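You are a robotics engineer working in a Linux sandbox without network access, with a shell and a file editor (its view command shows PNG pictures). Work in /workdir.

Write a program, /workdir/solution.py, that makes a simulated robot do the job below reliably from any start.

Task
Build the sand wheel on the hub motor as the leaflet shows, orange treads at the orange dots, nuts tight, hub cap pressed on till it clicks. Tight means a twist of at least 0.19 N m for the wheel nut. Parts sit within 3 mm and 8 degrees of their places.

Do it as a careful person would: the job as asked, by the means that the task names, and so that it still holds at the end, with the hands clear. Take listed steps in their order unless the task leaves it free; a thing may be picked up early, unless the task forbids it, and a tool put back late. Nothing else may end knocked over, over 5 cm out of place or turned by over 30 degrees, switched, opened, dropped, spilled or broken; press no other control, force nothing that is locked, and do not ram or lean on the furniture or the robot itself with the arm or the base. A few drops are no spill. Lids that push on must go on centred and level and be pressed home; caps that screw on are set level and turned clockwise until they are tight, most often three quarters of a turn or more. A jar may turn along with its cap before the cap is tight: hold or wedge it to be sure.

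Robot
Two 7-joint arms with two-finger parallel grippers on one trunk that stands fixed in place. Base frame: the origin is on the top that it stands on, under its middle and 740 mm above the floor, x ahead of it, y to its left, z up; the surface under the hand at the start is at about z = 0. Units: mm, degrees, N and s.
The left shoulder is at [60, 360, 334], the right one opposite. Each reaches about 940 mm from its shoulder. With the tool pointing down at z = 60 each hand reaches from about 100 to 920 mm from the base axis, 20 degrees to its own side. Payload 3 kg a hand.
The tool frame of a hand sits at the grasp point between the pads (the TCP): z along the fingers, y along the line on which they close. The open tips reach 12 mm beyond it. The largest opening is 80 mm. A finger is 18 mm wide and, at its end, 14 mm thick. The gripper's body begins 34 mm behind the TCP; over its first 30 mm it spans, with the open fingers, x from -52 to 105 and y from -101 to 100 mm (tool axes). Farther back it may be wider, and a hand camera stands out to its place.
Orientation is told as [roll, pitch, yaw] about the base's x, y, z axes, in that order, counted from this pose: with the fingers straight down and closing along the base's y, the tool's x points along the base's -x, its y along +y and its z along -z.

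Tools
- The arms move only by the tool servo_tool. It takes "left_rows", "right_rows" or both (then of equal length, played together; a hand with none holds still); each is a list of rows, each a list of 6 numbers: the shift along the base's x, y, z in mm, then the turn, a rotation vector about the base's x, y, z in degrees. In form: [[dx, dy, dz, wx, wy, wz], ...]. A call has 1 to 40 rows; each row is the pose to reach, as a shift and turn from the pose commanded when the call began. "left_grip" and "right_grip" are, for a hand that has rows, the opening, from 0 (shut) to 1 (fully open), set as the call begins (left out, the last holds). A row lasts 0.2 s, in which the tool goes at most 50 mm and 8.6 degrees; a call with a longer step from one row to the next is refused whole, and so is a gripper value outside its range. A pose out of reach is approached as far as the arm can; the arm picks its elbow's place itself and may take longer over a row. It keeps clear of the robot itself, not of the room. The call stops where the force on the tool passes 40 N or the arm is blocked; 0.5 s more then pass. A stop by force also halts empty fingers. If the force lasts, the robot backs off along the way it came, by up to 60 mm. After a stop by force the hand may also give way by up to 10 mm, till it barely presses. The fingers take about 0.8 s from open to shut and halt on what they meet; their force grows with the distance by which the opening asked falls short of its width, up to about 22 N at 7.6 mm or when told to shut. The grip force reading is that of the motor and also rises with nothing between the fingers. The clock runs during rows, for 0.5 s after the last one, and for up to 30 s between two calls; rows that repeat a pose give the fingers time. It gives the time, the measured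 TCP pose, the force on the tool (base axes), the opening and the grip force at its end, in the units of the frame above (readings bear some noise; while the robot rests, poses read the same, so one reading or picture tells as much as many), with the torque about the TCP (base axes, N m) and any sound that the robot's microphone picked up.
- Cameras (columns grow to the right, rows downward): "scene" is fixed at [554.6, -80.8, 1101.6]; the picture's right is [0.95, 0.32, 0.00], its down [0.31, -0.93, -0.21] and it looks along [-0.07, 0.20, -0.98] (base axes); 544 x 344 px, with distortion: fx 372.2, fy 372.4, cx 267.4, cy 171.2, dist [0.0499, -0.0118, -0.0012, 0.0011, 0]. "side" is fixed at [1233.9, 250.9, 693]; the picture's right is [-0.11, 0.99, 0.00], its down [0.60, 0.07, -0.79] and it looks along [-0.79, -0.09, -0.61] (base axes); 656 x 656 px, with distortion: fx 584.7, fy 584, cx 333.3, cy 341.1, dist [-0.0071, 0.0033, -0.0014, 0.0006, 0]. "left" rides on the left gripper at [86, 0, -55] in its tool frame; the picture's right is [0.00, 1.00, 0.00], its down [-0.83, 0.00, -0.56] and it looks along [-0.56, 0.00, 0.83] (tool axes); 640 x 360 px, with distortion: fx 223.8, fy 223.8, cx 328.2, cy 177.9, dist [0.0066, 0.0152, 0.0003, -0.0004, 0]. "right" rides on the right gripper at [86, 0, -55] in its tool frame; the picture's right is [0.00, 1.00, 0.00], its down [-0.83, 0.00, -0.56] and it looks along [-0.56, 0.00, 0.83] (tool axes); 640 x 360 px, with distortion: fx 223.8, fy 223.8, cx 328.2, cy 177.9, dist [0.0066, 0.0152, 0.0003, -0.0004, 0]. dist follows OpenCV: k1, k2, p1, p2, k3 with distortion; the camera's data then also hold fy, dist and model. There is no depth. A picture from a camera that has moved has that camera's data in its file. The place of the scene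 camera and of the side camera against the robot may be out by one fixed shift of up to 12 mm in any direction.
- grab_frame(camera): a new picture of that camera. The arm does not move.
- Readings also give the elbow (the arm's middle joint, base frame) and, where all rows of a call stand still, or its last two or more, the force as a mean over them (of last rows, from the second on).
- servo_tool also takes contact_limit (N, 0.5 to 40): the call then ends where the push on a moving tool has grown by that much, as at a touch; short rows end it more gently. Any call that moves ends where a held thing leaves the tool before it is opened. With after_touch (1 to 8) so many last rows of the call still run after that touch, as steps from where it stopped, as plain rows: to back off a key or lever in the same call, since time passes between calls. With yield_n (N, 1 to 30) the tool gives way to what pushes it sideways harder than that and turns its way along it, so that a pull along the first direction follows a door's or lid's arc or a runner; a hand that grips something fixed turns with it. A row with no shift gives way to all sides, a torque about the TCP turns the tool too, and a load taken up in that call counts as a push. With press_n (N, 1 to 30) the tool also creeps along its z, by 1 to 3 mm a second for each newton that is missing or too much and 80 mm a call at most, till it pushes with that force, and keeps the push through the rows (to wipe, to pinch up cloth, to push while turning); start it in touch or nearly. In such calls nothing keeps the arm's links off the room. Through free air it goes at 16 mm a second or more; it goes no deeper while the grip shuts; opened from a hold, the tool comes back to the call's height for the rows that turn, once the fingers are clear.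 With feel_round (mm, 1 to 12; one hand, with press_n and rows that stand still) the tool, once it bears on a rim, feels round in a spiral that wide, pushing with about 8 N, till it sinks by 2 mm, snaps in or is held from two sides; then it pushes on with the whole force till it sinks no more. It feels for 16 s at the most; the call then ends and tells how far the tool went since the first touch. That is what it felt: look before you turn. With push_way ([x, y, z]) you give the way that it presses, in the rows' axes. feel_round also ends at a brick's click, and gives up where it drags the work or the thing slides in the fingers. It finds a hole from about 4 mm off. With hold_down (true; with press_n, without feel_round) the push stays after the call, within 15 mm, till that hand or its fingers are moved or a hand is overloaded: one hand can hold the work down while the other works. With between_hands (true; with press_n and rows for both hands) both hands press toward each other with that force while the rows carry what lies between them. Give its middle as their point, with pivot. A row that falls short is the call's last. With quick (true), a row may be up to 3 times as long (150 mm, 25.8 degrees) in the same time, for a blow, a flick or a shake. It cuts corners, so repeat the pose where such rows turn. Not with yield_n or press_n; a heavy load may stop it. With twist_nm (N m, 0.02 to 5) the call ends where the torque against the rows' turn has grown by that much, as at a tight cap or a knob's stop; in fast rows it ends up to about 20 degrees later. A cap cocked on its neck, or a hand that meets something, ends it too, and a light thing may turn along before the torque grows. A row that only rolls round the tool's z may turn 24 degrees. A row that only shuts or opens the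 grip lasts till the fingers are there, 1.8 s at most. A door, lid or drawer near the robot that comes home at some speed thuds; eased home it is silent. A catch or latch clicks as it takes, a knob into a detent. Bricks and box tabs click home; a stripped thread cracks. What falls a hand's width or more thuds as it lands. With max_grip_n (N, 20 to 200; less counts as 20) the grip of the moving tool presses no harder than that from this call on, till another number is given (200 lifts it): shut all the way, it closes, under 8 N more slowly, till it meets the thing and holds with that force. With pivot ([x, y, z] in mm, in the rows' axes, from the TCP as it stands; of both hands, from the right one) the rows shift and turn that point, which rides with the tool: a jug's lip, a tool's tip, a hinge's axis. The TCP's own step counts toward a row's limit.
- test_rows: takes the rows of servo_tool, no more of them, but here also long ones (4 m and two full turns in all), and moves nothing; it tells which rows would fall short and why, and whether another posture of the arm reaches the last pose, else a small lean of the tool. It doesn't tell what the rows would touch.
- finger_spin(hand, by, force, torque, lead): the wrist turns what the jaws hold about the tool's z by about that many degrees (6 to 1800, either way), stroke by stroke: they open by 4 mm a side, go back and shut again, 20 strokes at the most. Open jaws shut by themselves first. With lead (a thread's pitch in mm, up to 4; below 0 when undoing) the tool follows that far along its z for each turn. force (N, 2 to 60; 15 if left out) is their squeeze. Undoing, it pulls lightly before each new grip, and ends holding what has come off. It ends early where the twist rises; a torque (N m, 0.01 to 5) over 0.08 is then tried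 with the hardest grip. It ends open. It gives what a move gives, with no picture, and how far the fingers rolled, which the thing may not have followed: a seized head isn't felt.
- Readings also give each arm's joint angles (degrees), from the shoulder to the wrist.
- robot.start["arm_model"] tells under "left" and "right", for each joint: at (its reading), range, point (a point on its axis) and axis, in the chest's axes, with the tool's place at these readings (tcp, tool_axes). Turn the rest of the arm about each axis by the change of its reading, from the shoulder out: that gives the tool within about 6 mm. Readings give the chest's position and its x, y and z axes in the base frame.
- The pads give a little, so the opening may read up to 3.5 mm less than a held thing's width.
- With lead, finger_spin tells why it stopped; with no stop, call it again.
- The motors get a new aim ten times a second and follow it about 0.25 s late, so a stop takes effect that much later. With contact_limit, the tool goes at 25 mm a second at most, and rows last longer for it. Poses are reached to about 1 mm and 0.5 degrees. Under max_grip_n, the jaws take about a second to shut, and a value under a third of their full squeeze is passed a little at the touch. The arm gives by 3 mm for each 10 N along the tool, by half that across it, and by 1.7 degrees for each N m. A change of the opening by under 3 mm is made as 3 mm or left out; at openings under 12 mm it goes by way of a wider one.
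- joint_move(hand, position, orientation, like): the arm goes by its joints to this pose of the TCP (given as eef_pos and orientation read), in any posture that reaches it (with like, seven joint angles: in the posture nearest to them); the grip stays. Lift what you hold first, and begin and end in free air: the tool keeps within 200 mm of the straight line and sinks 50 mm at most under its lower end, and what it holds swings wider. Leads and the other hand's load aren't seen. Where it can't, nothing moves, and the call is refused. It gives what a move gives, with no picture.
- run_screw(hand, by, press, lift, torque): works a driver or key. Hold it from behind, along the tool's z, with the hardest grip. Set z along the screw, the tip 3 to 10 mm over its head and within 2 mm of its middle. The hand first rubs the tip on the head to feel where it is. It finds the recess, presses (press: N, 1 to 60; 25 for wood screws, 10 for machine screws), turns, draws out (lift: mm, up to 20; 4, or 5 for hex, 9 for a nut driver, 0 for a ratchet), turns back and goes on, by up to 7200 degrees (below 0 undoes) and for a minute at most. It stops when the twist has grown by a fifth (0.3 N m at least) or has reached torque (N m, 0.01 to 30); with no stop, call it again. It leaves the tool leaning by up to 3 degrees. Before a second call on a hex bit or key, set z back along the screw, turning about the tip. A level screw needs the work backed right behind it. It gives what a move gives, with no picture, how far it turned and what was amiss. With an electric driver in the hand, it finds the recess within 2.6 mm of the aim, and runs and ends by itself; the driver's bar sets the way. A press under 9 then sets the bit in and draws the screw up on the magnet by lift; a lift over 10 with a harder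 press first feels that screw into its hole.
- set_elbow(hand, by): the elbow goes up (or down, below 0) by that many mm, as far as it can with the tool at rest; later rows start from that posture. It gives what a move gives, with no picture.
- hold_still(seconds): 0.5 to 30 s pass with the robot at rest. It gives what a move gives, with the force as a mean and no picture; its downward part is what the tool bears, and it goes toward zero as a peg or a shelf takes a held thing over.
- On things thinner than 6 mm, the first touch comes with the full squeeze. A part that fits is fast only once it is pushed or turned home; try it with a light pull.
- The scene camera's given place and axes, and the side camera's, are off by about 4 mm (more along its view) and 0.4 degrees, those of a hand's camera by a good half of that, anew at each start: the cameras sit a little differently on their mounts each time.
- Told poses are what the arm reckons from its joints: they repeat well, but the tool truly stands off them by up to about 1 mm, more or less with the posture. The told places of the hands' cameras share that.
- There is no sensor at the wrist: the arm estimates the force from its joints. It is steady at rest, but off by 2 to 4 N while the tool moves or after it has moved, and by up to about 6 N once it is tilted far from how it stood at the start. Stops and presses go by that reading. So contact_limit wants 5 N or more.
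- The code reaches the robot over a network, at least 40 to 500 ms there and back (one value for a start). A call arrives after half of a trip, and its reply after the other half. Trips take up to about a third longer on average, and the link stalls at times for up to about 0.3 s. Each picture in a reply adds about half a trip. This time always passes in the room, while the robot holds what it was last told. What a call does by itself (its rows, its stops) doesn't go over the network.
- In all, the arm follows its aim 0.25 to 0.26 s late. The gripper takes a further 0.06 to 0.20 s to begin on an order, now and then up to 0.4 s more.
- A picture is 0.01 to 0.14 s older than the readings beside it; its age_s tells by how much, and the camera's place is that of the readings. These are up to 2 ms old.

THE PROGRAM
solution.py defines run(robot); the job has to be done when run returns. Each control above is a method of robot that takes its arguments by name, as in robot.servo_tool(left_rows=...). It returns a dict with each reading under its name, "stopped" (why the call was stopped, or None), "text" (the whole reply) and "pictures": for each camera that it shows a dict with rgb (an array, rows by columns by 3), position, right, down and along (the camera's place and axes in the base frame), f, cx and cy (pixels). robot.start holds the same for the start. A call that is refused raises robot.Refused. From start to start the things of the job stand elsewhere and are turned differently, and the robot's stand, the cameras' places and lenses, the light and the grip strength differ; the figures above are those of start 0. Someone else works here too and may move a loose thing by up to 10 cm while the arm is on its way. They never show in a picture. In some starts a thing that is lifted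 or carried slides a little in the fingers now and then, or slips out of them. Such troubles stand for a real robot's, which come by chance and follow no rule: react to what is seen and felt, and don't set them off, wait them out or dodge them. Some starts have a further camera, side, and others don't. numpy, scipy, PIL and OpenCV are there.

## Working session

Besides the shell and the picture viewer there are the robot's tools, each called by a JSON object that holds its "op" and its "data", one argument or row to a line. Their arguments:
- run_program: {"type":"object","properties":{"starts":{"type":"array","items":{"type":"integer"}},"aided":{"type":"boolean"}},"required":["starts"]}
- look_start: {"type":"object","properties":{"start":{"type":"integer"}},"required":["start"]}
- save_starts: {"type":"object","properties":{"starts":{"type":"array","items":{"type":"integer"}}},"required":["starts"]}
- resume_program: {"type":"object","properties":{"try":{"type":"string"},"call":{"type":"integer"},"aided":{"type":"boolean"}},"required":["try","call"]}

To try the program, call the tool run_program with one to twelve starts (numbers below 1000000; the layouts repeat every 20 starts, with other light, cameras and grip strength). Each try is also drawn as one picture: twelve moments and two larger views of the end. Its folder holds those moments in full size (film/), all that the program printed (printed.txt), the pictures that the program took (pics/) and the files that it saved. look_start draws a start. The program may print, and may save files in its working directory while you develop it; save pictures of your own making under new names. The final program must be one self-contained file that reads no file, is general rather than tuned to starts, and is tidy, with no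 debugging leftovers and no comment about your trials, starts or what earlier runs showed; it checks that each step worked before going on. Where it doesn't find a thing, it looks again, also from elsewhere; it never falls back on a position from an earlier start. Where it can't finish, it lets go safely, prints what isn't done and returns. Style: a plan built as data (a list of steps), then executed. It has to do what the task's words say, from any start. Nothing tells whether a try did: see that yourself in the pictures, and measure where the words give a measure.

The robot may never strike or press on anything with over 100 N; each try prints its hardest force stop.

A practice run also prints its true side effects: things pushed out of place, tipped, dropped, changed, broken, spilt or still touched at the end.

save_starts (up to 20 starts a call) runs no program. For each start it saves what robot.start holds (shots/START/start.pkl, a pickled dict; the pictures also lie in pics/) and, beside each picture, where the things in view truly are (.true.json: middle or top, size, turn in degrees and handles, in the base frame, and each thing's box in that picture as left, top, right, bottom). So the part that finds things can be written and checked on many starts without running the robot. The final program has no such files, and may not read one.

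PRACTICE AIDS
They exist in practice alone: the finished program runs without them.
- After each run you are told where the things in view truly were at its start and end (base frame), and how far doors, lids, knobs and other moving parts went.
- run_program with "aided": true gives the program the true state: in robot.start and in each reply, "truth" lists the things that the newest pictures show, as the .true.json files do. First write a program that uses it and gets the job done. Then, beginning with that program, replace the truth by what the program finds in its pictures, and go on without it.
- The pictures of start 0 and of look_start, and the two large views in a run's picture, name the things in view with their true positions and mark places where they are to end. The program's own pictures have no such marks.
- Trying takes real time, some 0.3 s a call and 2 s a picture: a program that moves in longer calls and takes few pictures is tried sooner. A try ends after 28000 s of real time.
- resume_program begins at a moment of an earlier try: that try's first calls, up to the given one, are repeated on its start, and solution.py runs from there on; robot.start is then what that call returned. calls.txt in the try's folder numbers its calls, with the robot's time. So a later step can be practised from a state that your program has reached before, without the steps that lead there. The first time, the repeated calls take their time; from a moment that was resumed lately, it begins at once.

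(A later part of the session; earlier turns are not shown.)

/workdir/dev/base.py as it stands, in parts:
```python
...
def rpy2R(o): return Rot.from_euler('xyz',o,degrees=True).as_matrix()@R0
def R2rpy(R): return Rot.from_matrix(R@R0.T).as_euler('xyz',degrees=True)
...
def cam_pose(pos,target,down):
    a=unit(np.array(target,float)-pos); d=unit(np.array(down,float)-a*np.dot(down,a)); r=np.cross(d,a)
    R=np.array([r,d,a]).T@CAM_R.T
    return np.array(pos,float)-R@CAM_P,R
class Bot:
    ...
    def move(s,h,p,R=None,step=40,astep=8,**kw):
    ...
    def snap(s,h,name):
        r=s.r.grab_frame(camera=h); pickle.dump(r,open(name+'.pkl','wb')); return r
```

{"op": "run_program", "data": {
  "starts": [17],
  "aided": true
}}

```text
start 17: the program ran to its end; ended at 16 s after 11 calls; force stops 0; side effects: none; picture: runs/003_start17/film.png
truly, at the start (base frame, mm): slotted rim middle [712.0, -38.0, 25.0], turned -160.0 degrees; orange tread middle [687.0, 89.0, 41.0], turned 90.0 degrees; black tread middle [770.0, 89.0, 41.0], turned 90.0 degrees; black tread middle [556.0, 65.0, 40.0], turned 137.0 degrees; orange tread middle [601.0, 230.0, 14.0], turned 71.0 degrees; black tread middle [799.0, 187.0, 40.0], turned 103.0 degrees; black tread middle [663.0, 211.0, 29.0], turned 69.0 degrees; orange tread middle [213.0, 89.0, 41.0], turned 90.0 degrees; black tread middle [296.0, 89.0, 41.0], turned 90.0 degrees; black tread middle [130.0, 89.0, 41.0], turned 90.0 degrees; outer rim middle [188.0, -38.0, 23.0], turned 165.0 degrees; wheel nut middle [318.0, 178.0, 23.0], turned -150.0 degrees; wheel nut middle [273.0, 216.0, 12.0], turned -81.0 degrees; wheel nut middle [166.0, 250.0, 12.0], turned 51.0 degrees; hub cap middle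 [80.0, 235.0, 12.0], turned 89.0 degrees; wheel leaflet middle [435.0, -274.0, 133.0], turned 178.0 degrees
truly, at the end (base frame, mm): slotted rim middle [712.0, -38.0, 25.0], turned -160.0 degrees; orange tread middle [687.0, 89.0, 41.0], turned 90.0 degrees; black tread middle [770.0, 89.0, 41.0], turned 90.0 degrees; black tread middle [556.0, 65.0, 40.0], turned 137.0 degrees; orange tread middle [601.0, 230.0, 14.0], turned 71.0 degrees; black tread middle [799.0, 187.0, 40.0], turned 103.0 degrees; black tread middle [663.0, 211.0, 29.0], turned 69.0 degrees; orange tread middle [213.0, 89.0, 41.0], turned 90.0 degrees; black tread middle [296.0, 89.0, 41.0], turned 90.0 degrees; black tread middle [130.0, 89.0, 41.0], turned 90.0 degrees; outer rim middle [188.0, -38.0, 23.0], turned 165.0 degrees; wheel nut middle [318.0, 178.0, 23.0], turned -150.0 degrees; wheel nut middle [273.0, 216.0, 12.0], turned -81.0 degrees; wheel nut middle [166.0, 250.0, 12.0], turned 51.0 degrees; hub cap middle [80.0, 235.0, 12.0], turned 89.0 degrees; wheel leaflet middle [435.0, -274.0, 133.0], turned 178.0 degrees
t: 3.0
left_eef_pos: [540.6, 335.9, 366.9]
left_orientation: [0.0, 0.0, 0.1]
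left_ft_force: [1.9, 1.2, 1.2]
left_moment: [-0.16, 0.18, 0.01]
left_finger_gap: 79.9
left_finger_force: 0.1
left_joint angles: [-0.4, -12.9, 3.1, 127.7, 0.7, 65.2, 2.3]
left_elbow: [69.9, 356.0, 659.9]
right_eef_pos: [449.1, -520.1, 450.2]
right_orientation: [0.2, -0.1, 0.1]
right_ft_force: [1.4, 0.7, -0.9]
right_moment: [-0.01, 0.03, 0.22]
right_finger_gap: 79.9
right_finger_force: 0.0
right_joint angles: [-3.0, -26.4, -16.0, 126.9, -7.0, 78.6, -16.1]
right_elbow: [-10.1, -379.1, 651.9]
right joints allow a turn about the tool's z of: [150.0, -250.0]
chest position: [0.1, 0.1, 334.1]
chest axes: [[1.0, -0.0001, 0.0], [0.0001, 1.0, 0.0], [0.0, 0.0, 1.0]] [] 1.6915996074676514
['stopped', 'text', 't', 'left_eef_pos', 'left_orientation', 'left_ft_force', 'left_moment', 'left_finger_gap', 'left_finger_force', 'left_joint angles', 'left_elbow', 'right_eef_pos', 'right_orientation', 'right_ft_force', 'right_moment', 'right_finger_gap', 'right_finger_force', 'right_joint angles', 'right_elbow', "right joints allow a turn about the tool's z of", 'chest position', 'chest axes', 'truth', 'pictures']
[ 440.      -163.09874  261.91882] [-1.27222187e-14 -1.89553374e+01 -9.00000000e+01]
taken
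[ 540.      -293.09874  255.91882] [-1.27222187e-14 -1.89553374e+01 -9.00000000e+01]
taken
[ 540.      -223.09874  155.91882] [-1.27222187e-14 -1.89553374e+01 -9.00000000e+01]
taken
[ 340.      -293.09874  255.91882] [-1.27222187e-14 -1.89553374e+01 -9.00000000e+01]
taken
[ 340.      -223.09874  155.91882] [-1.27222187e-14 -1.89553374e+01 -9.00000000e+01]
taken
```

```bash
cd /workdir; ls runs/003_start17 runs/003_start17/pics; cat runs/003_start17/calls.txt | cut -c1-200; python3 -c "
import cv2,glob,numpy as np
f=sorted(glob.glob('runs/003_start17/pics/*_left.png'))[1:]
ims=[cv2.resize(cv2.imread(x)[::-1,::-1][:, 120:520],None,fx=2,fy=2,interpolation=cv2.INTER_CUBIC) for x in f]
cv2.imwrite('view/a.png',np.vstack([np.hstack([ims[1],ims[3]]),np.hstack([ims[2],ims[4]])]))
"
```

```text
runs/003_start17:
calls.txt
film
film.png
leaf00.pkl
leaf10.pkl
leaf11.pkl
leaf20.pkl
leaf21.pkl
pics
printed.txt
solution.py

runs/003_start17/pics:
000_left.json
000_left.png
000_right.json
000_right.png
000_scene.json
000_scene.png
000_side.json
000_side.png
004_left.json
004_left.png
006_left.json
006_left.png
009_left.json
009_left.png
011_left.json
011_left.png
013_left.json
013_left.png
1 3.0 s servo_tool
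2 7.2 s servo_tool
3 7.3 s grab_frame
4 9.8 s servo_tool
5 9.9 s grab_frame
6 12.2 s servo_tool
7 12.3 s grab_frame
8 14.3 s servo_tool
9 14.4 s grab_frame
10 15.9 s servo_tool
11 16.0 s grab_frame
```

View /workdir/view/a.png

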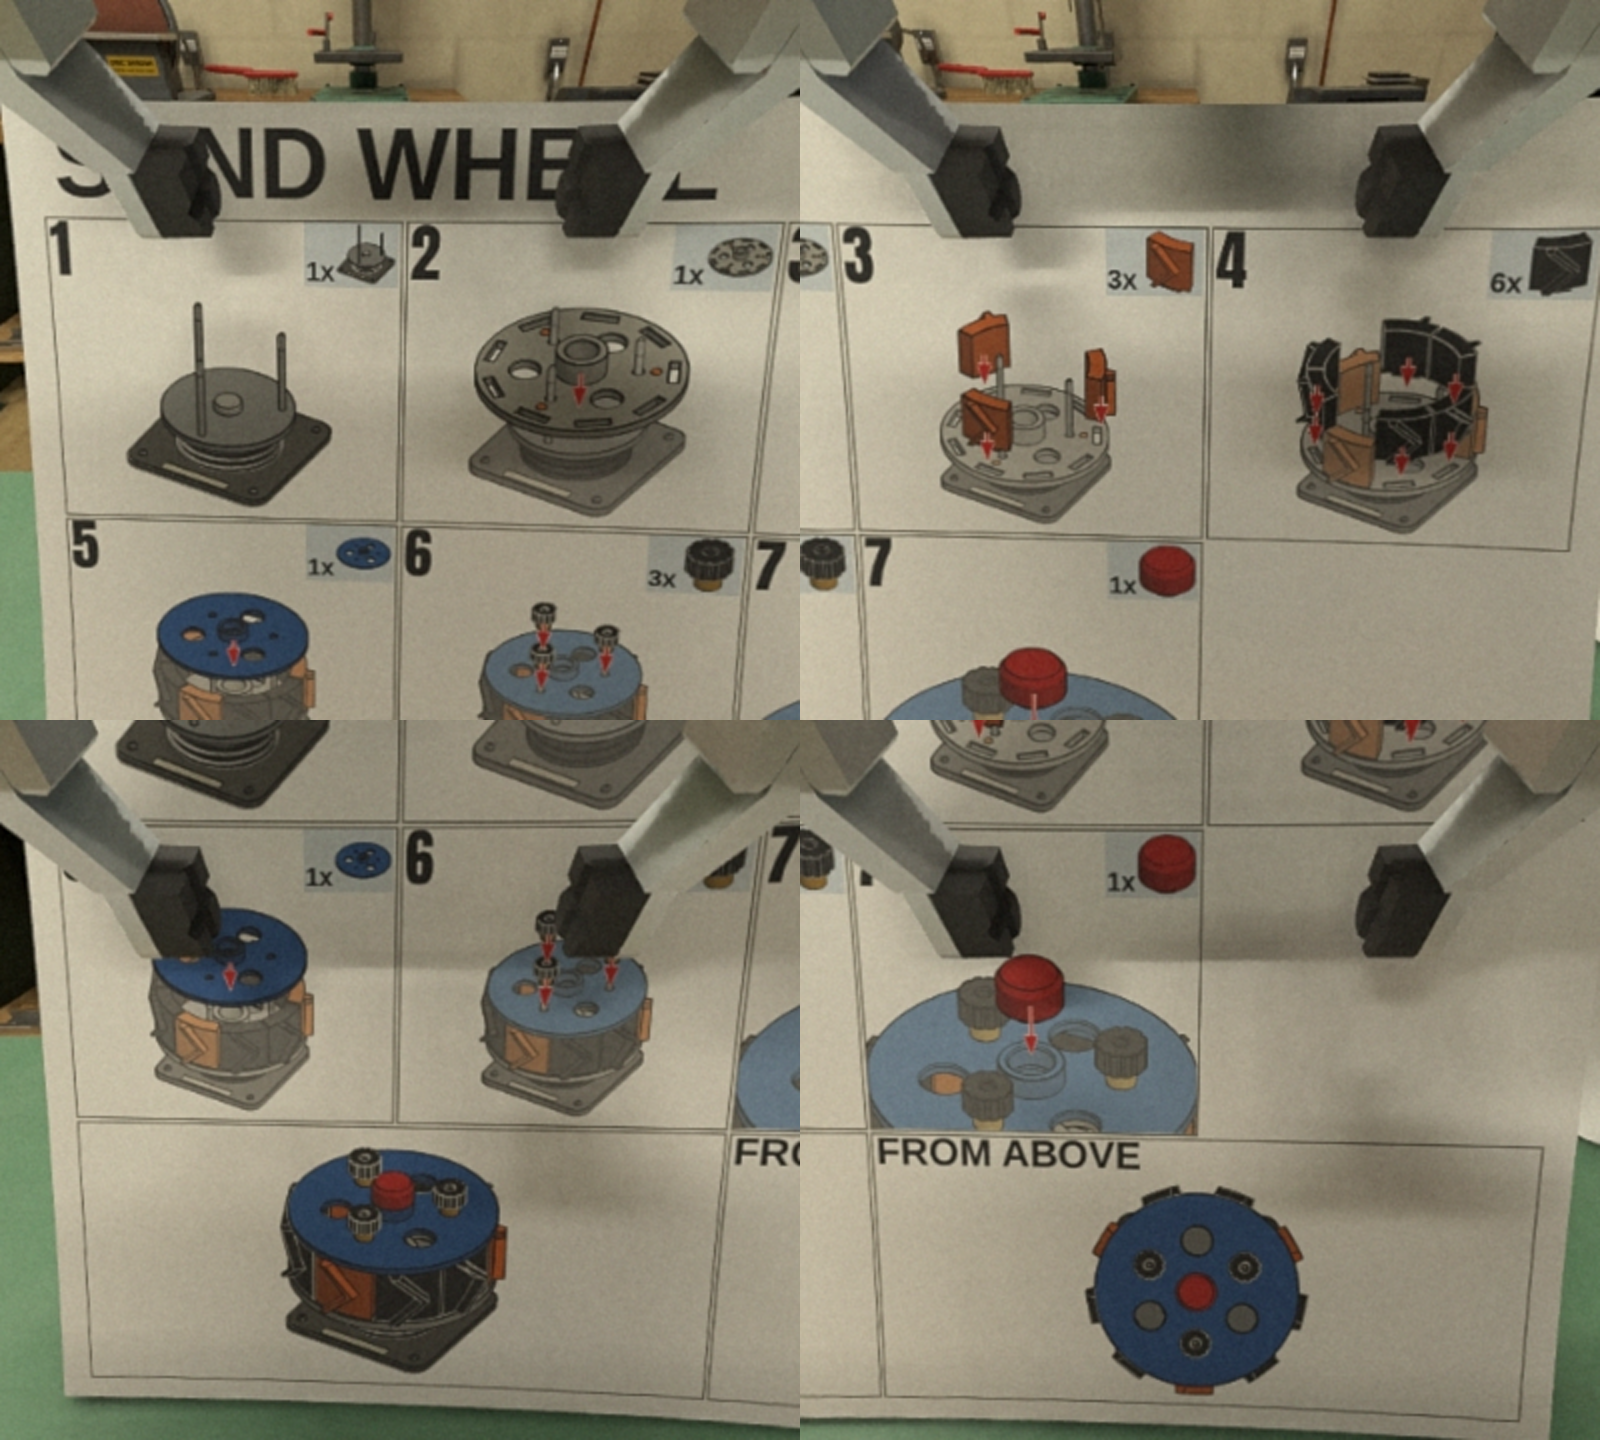

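```bash
cd /workdir; cat >> dev/base.py <<'EOF'
def down(yaw): return rpy2R([0,0,yaw])
def look(b,h,name,target,dist,elev,azim):
    """camera at dist from target; azim: direction in which camera looks (deg), elev: down angle"""
    e,a=np.radians([elev,azim]); al=np.array([np.cos(e)*np.cos(a),np.cos(e)*np.sin(a),-np.sin(e)])
    dn=np.array([np.sin(e)*np.cos(a),np.sin(e)*np.sin(a),np.cos(e)])
    p,R=cam_pose(np.array(target)-al*dist,target,dn)
    print(name,p.round(0),R2rpy(R).round(0))
    b.move(h,p,R); b.snap(h,name)
EOF
cat > solution.py <<'EOF'
exec(open('/workdir/dev/base.py').read())
def run(robot):
    b=Bot(robot)
    b.move('right',[450,-520,450])
    L=lambda *a:look(b,'left',*a)
    L('over1',[650,120,0],330,90,0)
    L('rim_top',[712,-38,20],150,90,0)
    L('rim_obl',[712,-38,20],150,56,0)
    L('tr_holder',[687,89,60],110,90,0)
    L('tr_holder2',[687,89,50],140,56,0)
    L('tr_ly',[601,230,20],110,90,0)
    L('tr_ly2',[601,230,20],130,56,-20)
    L('tr_ly3',[601,230,20],130,56,70)
    L('tr_ly4',[601,230,20],130,56,-110)
    b.move('left',[500,150,250],down(0))
    L('mot_top',[450,10,70],160,90,0)
    L('mot_obl',[450,10,70],190,56,-90)
    b.move('left',[350,150,250],down(-90))
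    L('nut',[300,190,20],120,56,-90)
    L('nut2',[273,216,20],100,90,-90)
    b.move('left',[300,150,250],down(-90))
    L('blue',[188,-38,20],150,90,-90)
    L('blue2',[188,-38,20],150,56,-90)
    b.move('left',[250,100,250],down(-90))
    L('over2',[200,130,0],300,90,-90)
EOF
```

```text
(no output)
```

{"op": "run_program", "data": {
  "starts": [17],
  "aided": true
}}

```text
start 17: the program ran to its end; ended at 55 s after 37 calls; force stops 1, the hardest at 82 N; side effects: none; picture: runs/004_start17/film.png
truly, at the start (base frame, mm): slotted rim middle [712.0, -38.0, 25.0], turned -160.0 degrees; orange tread middle [687.0, 89.0, 41.0], turned 90.0 degrees; black tread middle [770.0, 89.0, 41.0], turned 90.0 degrees; black tread middle [556.0, 65.0, 40.0], turned 137.0 degrees; orange tread middle [601.0, 230.0, 14.0], turned 71.0 degrees; black tread middle [799.0, 187.0, 40.0], turned 103.0 degrees; black tread middle [663.0, 211.0, 29.0], turned 69.0 degrees; orange tread middle [213.0, 89.0, 41.0], turned 90.0 degrees; black tread middle [296.0, 89.0, 41.0], turned 90.0 degrees; black tread middle [130.0, 89.0, 41.0], turned 90.0 degrees; outer rim middle [188.0, -38.0, 23.0], turned 165.0 degrees; wheel nut middle [318.0, 178.0, 23.0], turned -150.0 degrees; wheel nut middle [273.0, 216.0, 12.0], turned -81.0 degrees; wheel nut middle [166.0, 250.0, 12.0], turned 51.0 degrees; hub cap middle [80.0, 235.0, 12.0], turned 89.0 degrees; wheel leaflet middle [435.0, -274.0, 133.0], turned 178.0 degrees
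truly, at the end (base frame, mm): slotted rim middle [712.0, -38.0, 25.0], turned -160.0 degrees; orange tread middle [677.0, 113.0, 30.0], turned 78.0 degrees; black tread middle [770.0, 89.0, 41.0], turned 90.0 degrees; black tread middle [556.0, 65.0, 40.0], turned 137.0 degrees; orange tread middle [601.0, 230.0, 14.0], turned 71.0 degrees; black tread middle [799.0, 187.0, 40.0], turned 103.0 degrees; black tread middle [662.0, 212.0, 29.0], turned 69.0 degrees; orange tread middle [213.0, 89.0, 41.0], turned 90.0 degrees; black tread middle [297.0, 90.0, 41.0], turned 88.0 degrees; black tread middle [130.0, 89.0, 41.0], turned 90.0 degrees; outer rim middle [188.0, -38.0, 23.0], turned 165.0 degrees; wheel nut middle [318.0, 178.0, 23.0], turned -149.0 degrees; wheel nut middle [273.0, 216.0, 12.0], turned -81.0 degrees; wheel nut middle [166.0, 250.0, 12.0], turned 51.0 degrees; hub cap middle [80.0, 235.0, 12.0], turned 89.0 degrees; hub motor middle [450.0, 10.0, 71.0], turned -180.0 degrees
over1 [690. 120. 236.] [ 0. 34.  0.]
rim_top [752. -38.  76.] [ 0. 34.  0.]
move left [752.2543 -38.      76.1923] -> [689.8 118.6 234. ] None
rim_obl [714. -38.  89.] [ 0.  0. -0.]
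move left [713.94999177 -38.          89.09544688] -> [714.7 -37.3  91.1] None
tr_holder [727.  89.  76.] [ 0. 34.  0.]
move left [727.2543  89.      76.1923] -> [721.5  41.8  80.3] None
tr_holder2 [695.  89. 111.] [0. 0. 0.]
tr_ly [641. 230.  36.] [ 0. 34.  0.]
move left [641.2543 230.      36.1923] -> [640.6 228.   36.9] None
tr_ly2 [613. 226.  73.] [  0.   0. -20.]
tr_ly3 [605. 242.  73.] [ 0.  0. 70.]
tr_ly4 [597. 218.  73.] [   0.    0. -110.]
mot_top [490.  10. 136.] [ 0. 34.  0.]
mot_obl [450.  30. 172.] [  0.   0. -90.]
move left [450.          30.41772437 172.25694978] -> [450.   32.8 171.6] None
nut [300. 171.  64.] [  0.   0. -90.]
nut2 [273. 176.  26.] [  0.  34. -90.]
move left [273.     175.7457  26.1923] -> [287.2 169.4  47.6] stopped in row 5 (left hand): the force on the tool passed its limit at 82 N (the readings are from after the stop); the commanded pose is now the measured one
move left [300. 150. 250.] -> [300.6 149.6 246.3] None
blue [188. -78.  76.] [  0.  34. -90.]
blue2 [188. -40.  89.] [  0.   0. -90.]
over2 [200.  90. 206.] [  0.  34. -90.]
```

```bash
cd /workdir; cat > dev/mont.py <<'EOF'
import sys,cv2,pickle,numpy as np
# usage: mont.py dir cols scale name[:x0,y0,x1,y1] ...
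d=sys.argv[1]; cols=int(sys.argv[2]); sc=float(sys.argv[3]); ims=[]
for a in sys.argv[4:]:
    n,_,c=a.partition(':')
    if n.endswith('.png') or n.endswith('.jpg'): im=cv2.imread(f'{d}/{n}')
    else:
        r=pickle.load(open(f'{d}/{n}.pkl','rb')); im=list(r['pictures'].values())[0]['rgb'][:,:,::-1]
    if c:
        x0,y0,x1,y1=map(int,c.split(',')); im=im[y0:y1,x0:x1]
    im=cv2.resize(im,None,fx=sc,fy=sc,interpolation=cv2.INTER_CUBIC if sc>=1 else cv2.INTER_AREA)
    cv2.putText(im,n,(3,14),0,0.5,(0,255,255),1); ims.append(im)
H=max(i.shape[0] for i in ims); W=max(i.shape[1] for i in ims)
ims=[cv2.copyMakeBorder(i,0,H-i.shape[0],0,W-i.shape[1],0) for i in ims]
while len(ims)%cols: ims.append(ims[0]*0)
cv2.imwrite('/workdir/view/a.png',np.vstack([np.hstack(ims[i:i+cols]) for i in range(0,len(ims),cols)]))
EOF
python3 dev/mont.py runs/004_start17 2 1.2 over1 rim_obl tr_holder tr_holder2 mot_top mot_obl blue blue2
```

```text
(no output)
```

View /workdir/view/a.png

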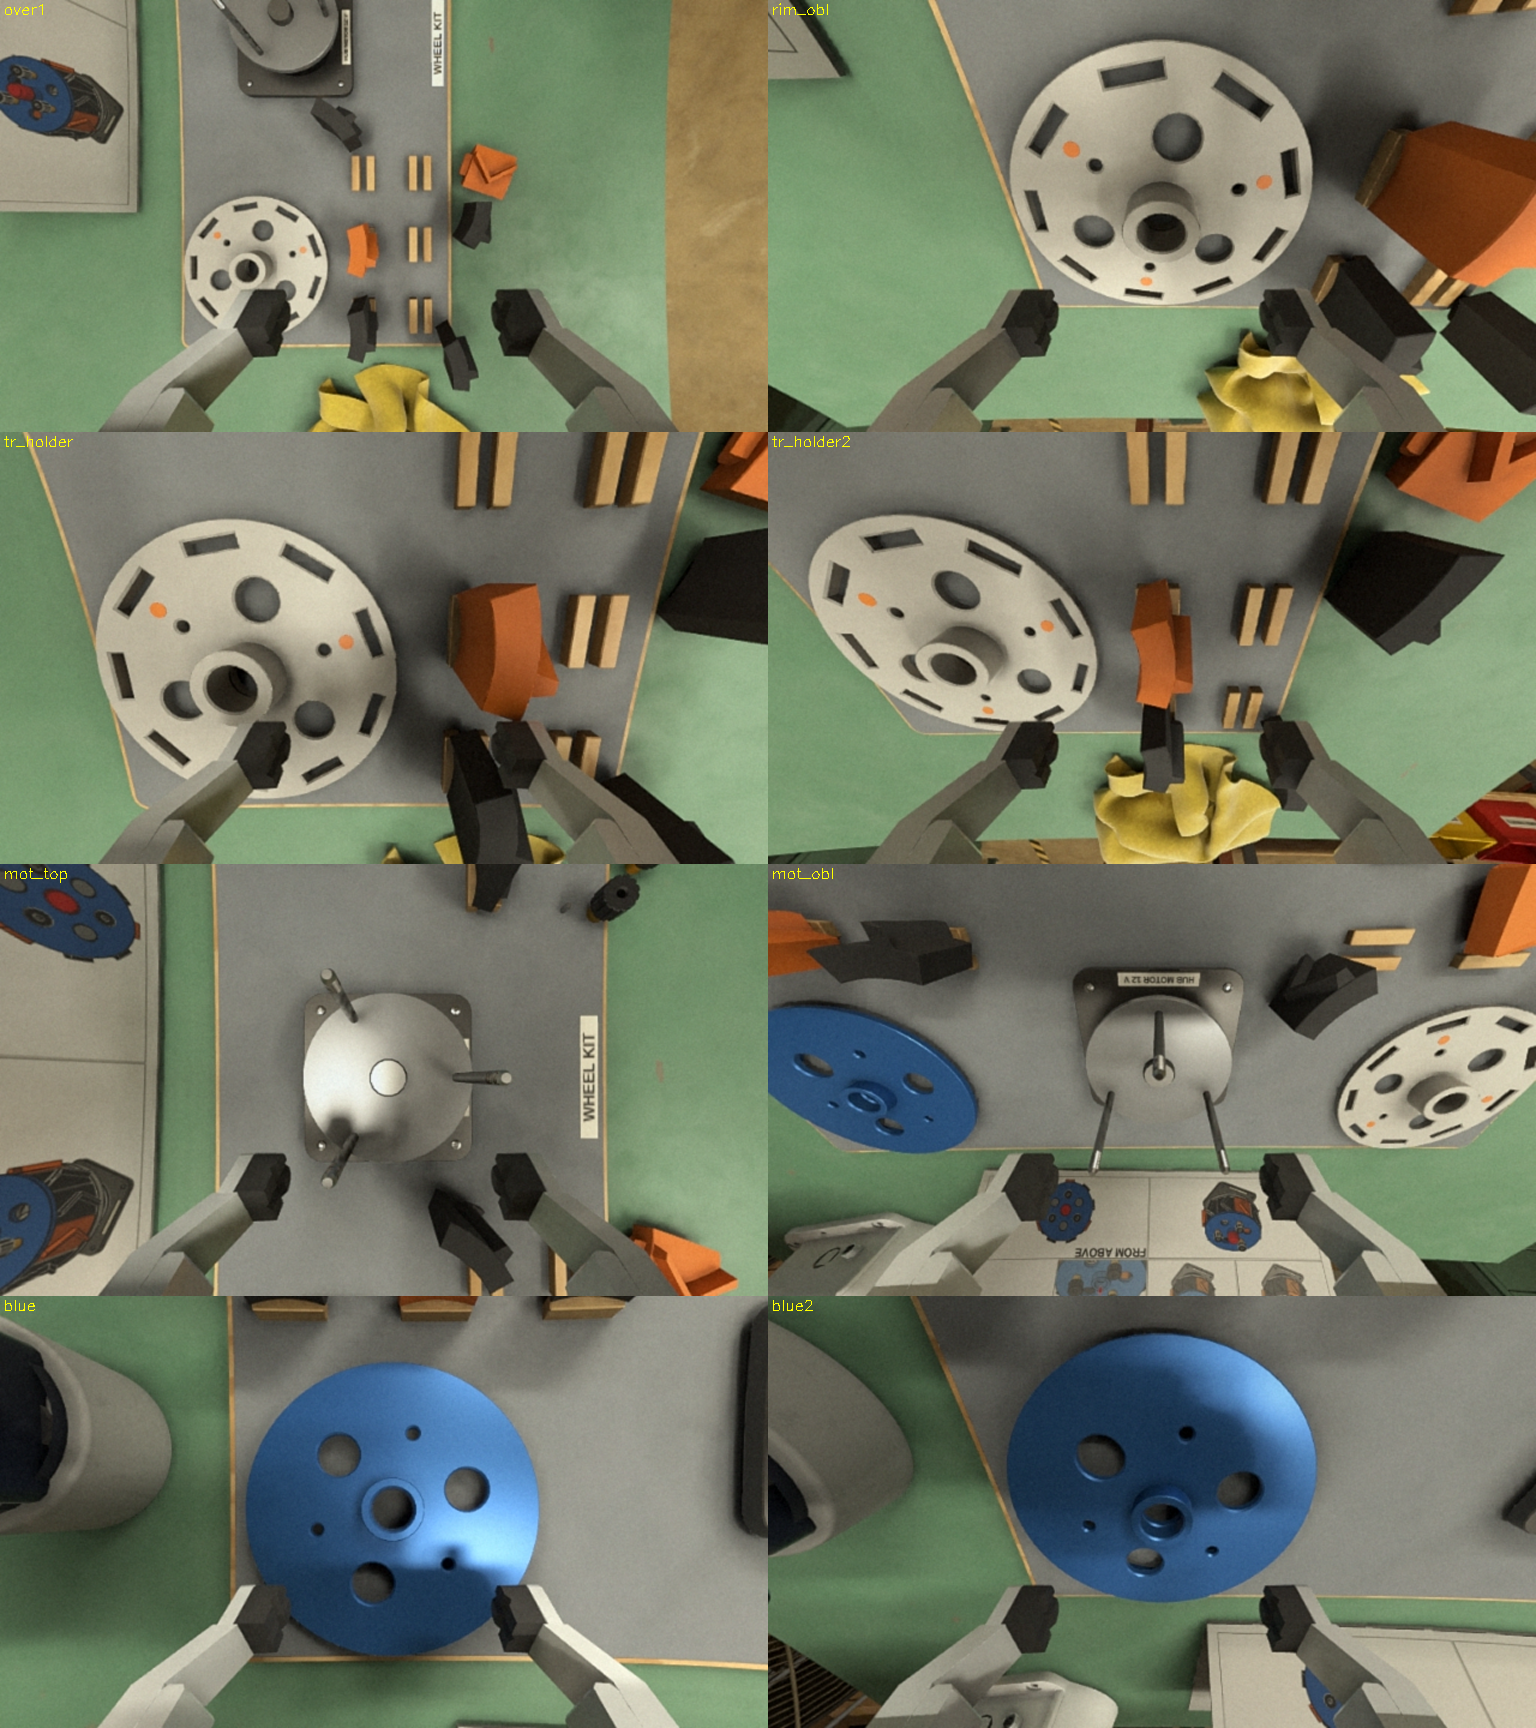

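```bash
cd /workdir; python3 dev/mont.py runs/004_start17 2 2 tr_ly:120,40,520,300 tr_ly2:120,40,520,300 tr_ly3:120,40,520,300 tr_ly4:120,40,520,300 nut:120,40,520,300 nut2:120,40,520,300
```

```text
(no output)
```

View /workdir/view/a.png

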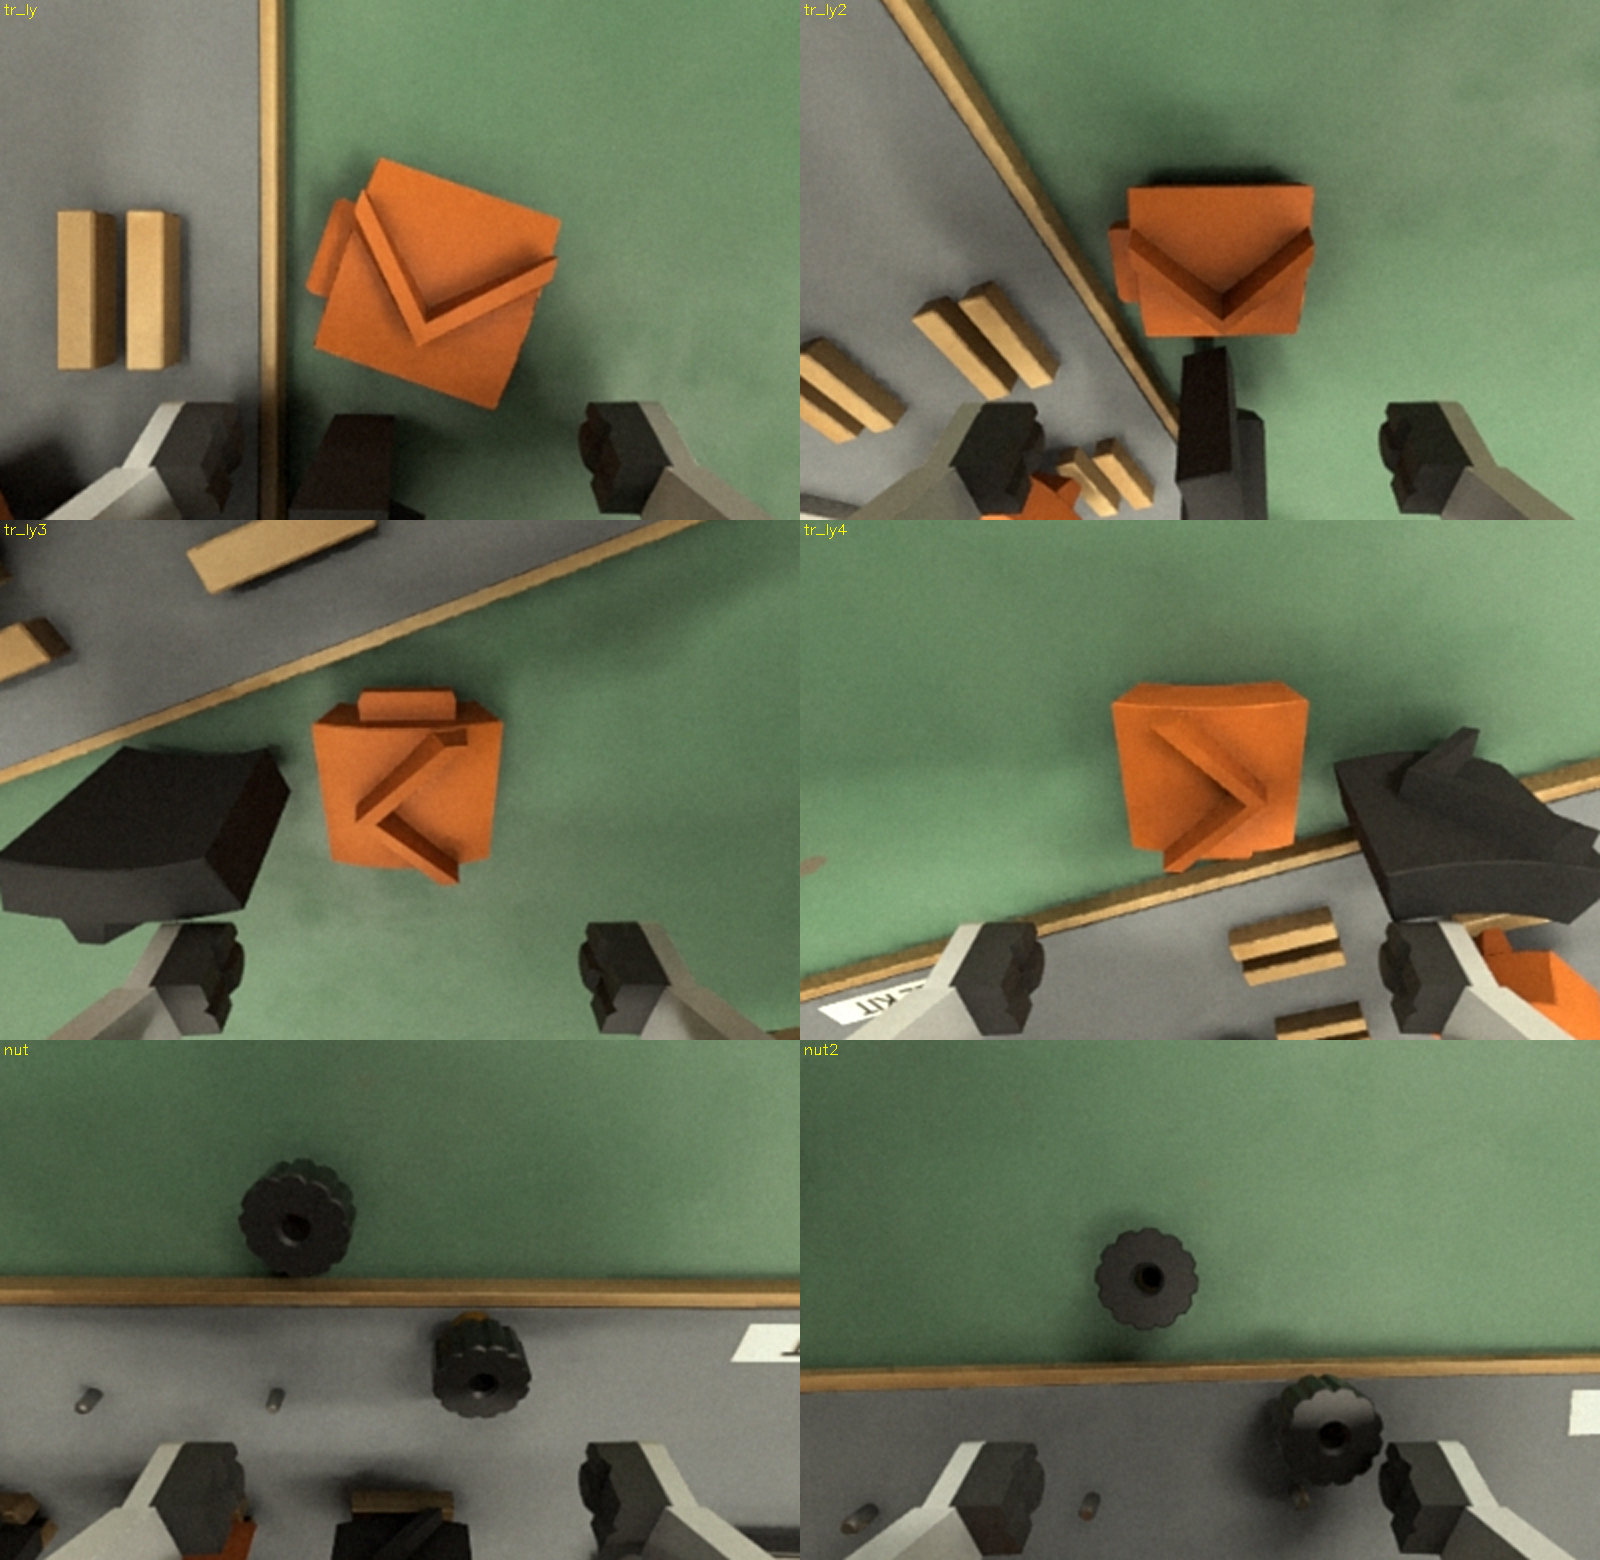

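```bash
cd /workdir; mkdir -p src
cat > src/a_geom.py <<'EOF'
import itertools
from dataclasses import dataclass, field

import cv2
import numpy as np
from scipy import ndimage
from scipy.spatial import ConvexHull, cKDTree
from scipy.spatial.transform import Rotation

# ---------------------------------------------------------------- poses
# A pose is a 4 x 4 matrix. Lengths are in mm, angles in degrees.

UP = np.array([0.0, 0.0, 1.0])
FINGERS_DOWN = np.diag([-1.0, 1.0, -1.0, 1.0])


def unit(v):
    v = np.asarray(v, float)
    return v / (np.linalg.norm(v, axis=-1, keepdims=True) + 1e-12)


def shift(x=0.0, y=0.0, z=0.0):
    pose = np.eye(4)
    pose[:3, 3] = x, y, z
    return pose


def turn(x=0.0, y=0.0, z=0.0):
    """The pose that turns by this rotation vector."""
    pose = np.eye(4)
    pose[:3, :3] = Rotation.from_rotvec([x, y, z], degrees=True).as_matrix()
    return pose


def frame(origin, z, y):
    """The pose at origin with this z axis, and its y axis as near to y as can be."""
    z = unit(z)
    x = unit(np.cross(y, z))
    pose = shift(*origin)
    pose[:3, :3] = np.column_stack([x, np.cross(z, x), z])
    return pose


def inv(pose):
    out = np.eye(4)
    out[:3, :3] = pose[:3, :3].T
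    out[:3, 3] = -pose[:3, :3].T @ pose[:3, 3]
    return out


def apply(pose, points):
    return np.asarray(points, float) @ pose[:3, :3].T + pose[:3, 3]


def between(a, b):
    """Shift and rotation vector from pose a to pose b, in the base's axes."""
    spin = Rotation.from_matrix(b[:3, :3] @ a[:3, :3].T).as_rotvec(degrees=True)
    return np.r_[b[:3, 3] - a[:3, 3], spin]


def stepped(pose, step):
    """The pose after a shift and turn in the base's axes; undoes between()."""
    out = turn(*step[3:]) @ pose
    out[:3, 3] = pose[:3, 3] + step[:3]
    return out


def apart(a, b):
    """Distance and angle between two poses."""
    step = between(a, b)
    return np.linalg.norm(step[:3]), np.linalg.norm(step[3:])


def angle(a, b):
    return np.degrees(np.arccos(np.clip(unit(a) @ unit(b), -1, 1)))


def heading(v):
    return np.degrees(np.arctan2(v[1], v[0]))


def wrap(degrees, period=360.0):
    return (degrees + period / 2) % period - period / 2


def polar(radius, degrees, z=0.0):
    a = np.radians(degrees)
    return np.stack(np.broadcast_arrays(radius * np.cos(a), radius * np.sin(a), z), -1).astype(float)
EOF
cat > dev/rect.py <<'EOF'
import sys,pickle,cv2,numpy as np
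def rect(p,c,z,half,sc):
    u=(np.arange(int(2*half*sc))+.5)/sc-half
    X,Y=np.meshgrid(u+c[0],u+c[1],indexing='ij')
    P=np.stack([X,Y,X*0+z],-1).reshape(-1,3)-p['position']
    Q=P@np.array([p['right'],p['down'],p['along']]).T
    K=np.array([[p['f'],0,p['cx']],[0,p['fy'],p['cy']],[0,0,1]])
    uv=cv2.projectPoints(Q,np.zeros(3),np.zeros(3),K,np.array(p['dist']))[0].reshape(len(u),len(u),2).astype(np.float32)
    return cv2.remap(p['rgb'][:,:,::-1],uv[...,0],uv[...,1],cv2.INTER_CUBIC)
def load(f): return list(pickle.load(open(f,'rb'))['pictures'].values())[0]
if __name__=='__main__':
    d='runs/004_start17/'
    cv2.imwrite('view/a.png',np.hstack([rect(load(d+'tr_holder.pkl'),(712,-38),19,90,4.5),rect(load(d+'blue.pkl'),(188,-38),19,90,4.5)]))
EOF
python3 dev/rect.py
```

```text
(no output)
```

View /workdir/view/a.png

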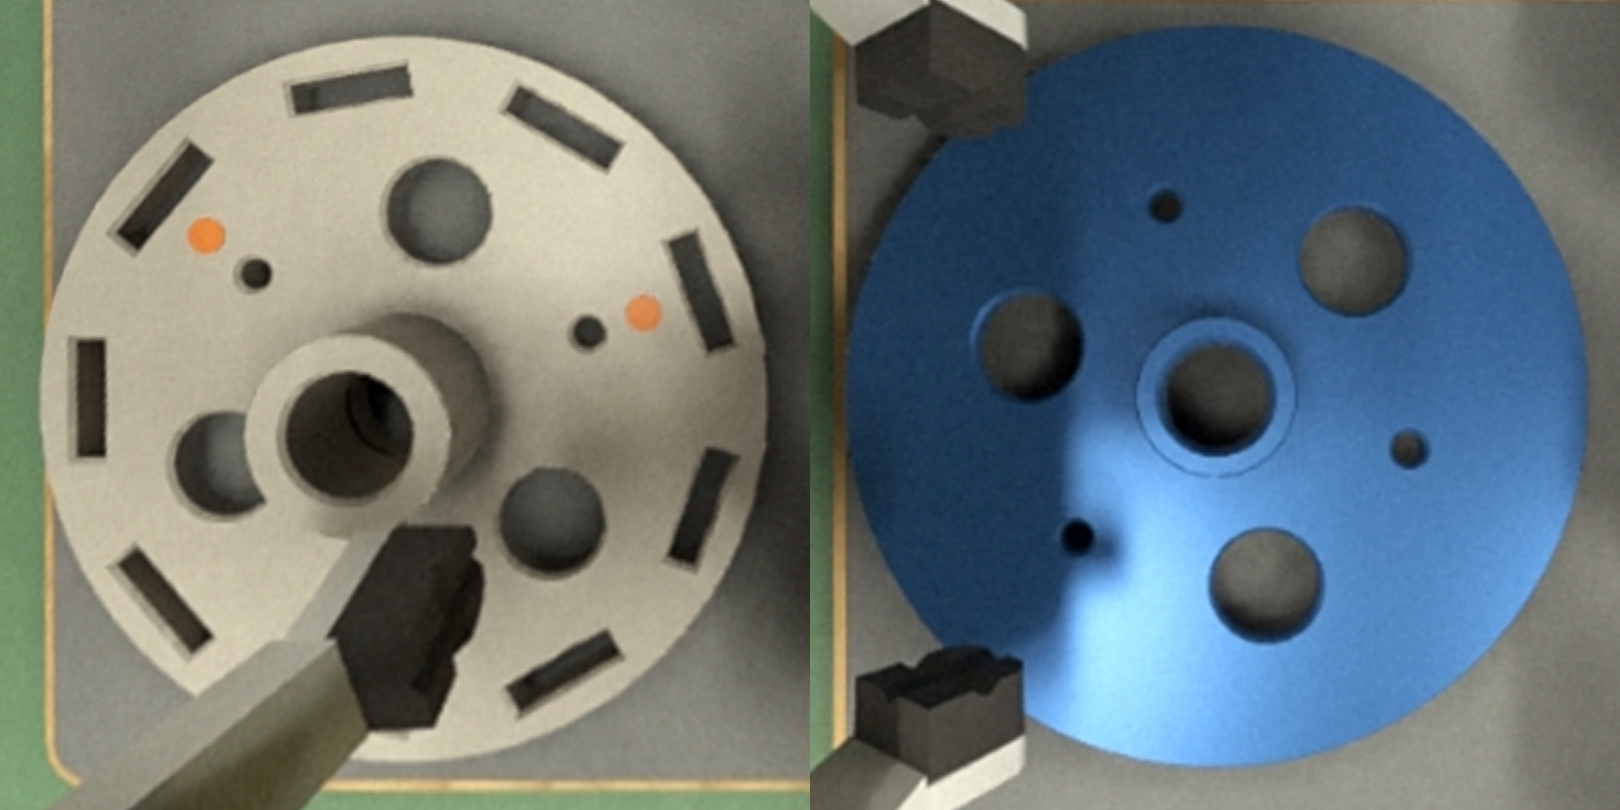

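```bash
cd /workdir; cat > solution.py <<'EOF'
exec(open('/workdir/dev/base.py').read())
exec(open('/workdir/src/a_geom.py').read())
def run(robot):
    b=Bot(robot)
    def mv(h,T,**kw): 
        r=b.move(h,T[:3,3],T[:3,:3],**kw); print(h,T[:3,3].round(0),r[h+'_eef_pos'],r[h+'_joint angles'],r[h+'_ft_force']); return r
    def test(h,T):
        p,R=b.cmd[h]; A=np.eye(4);A[:3,:3]=R;A[:3,3]=p
        r=robot.test_rows(**{h+'_rows':[list(between(A,T))]}); print('TEST',{k:v for k,v in r.items() if k not in('truth','pictures')})
    H=np.array([520,20,300.])
    # tread frame at the hand-over: x outward toward left hand, z up toward right hand
    zl=unit([0,-1,-1]); zr=unit([0,1,-1])
    TL=frame(H,zl,[1,0,0])
    if TL[:3,0]@zr<0: TL=TL@turn(z=180)
    TR=frame(H-zr*15,zr,zl)
    if TR[0,0]>0: TR=TR@turn(z=180)
    print(TL.round(2),TR.round(2))
    test('left',TL@shift(z=-100)); test('right',TR@shift(z=-100))
    mv('right',TR@shift(z=-130))
    mv('left',TL@shift(z=-100),grip=0.65)
    mv('left',TL)
    b.snap('right','r0'); b.snap('side','s0')
    test('right',TR)
    mv('right',TR@shift(z=-60),grip=0.5)
    b.snap('right','r1')
    for z in (-40,-30,-20,-10,0):
        r=mv('right',TR@shift(z=z),contact_limit=8)
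        if r['stopped']: break
    print(r['text'])
    b.snap('right','r2'); b.snap('side','s2'); b.snap('left','l2')
    mv('right',TR@shift(z=-130)); mv('left',TL@shift(z=-100))
    # facing
    TL=frame(H+[0,0,30],unit([0,-1,-0.0]),[1,0,0])
    if TL[2,0]<0: TL=TL@turn(z=180)
    TR=frame(H+[0,0,30],unit([0,1,0]),[0,0,1])
    if TR[0,0]>0: TR=TR@turn(z=180)
    test('left',TL@shift(z=-60)); test('right',TR@shift(z=-100))
    mv('right',TR@shift(z=-130)); mv('left',TL@shift(z=-60),grip=0.3);mv('left',TL)
    b.snap('right','r3'); b.snap('side','s3')
    test('right',TR)
    for z in (-50,-30,-20,-10,0):
        r=mv('right',TR@shift(z=z),contact_limit=8)
        if r['stopped']: break
    b.snap('side','s4'); b.snap('right','r4')
EOF
```

```text
(no output)
```

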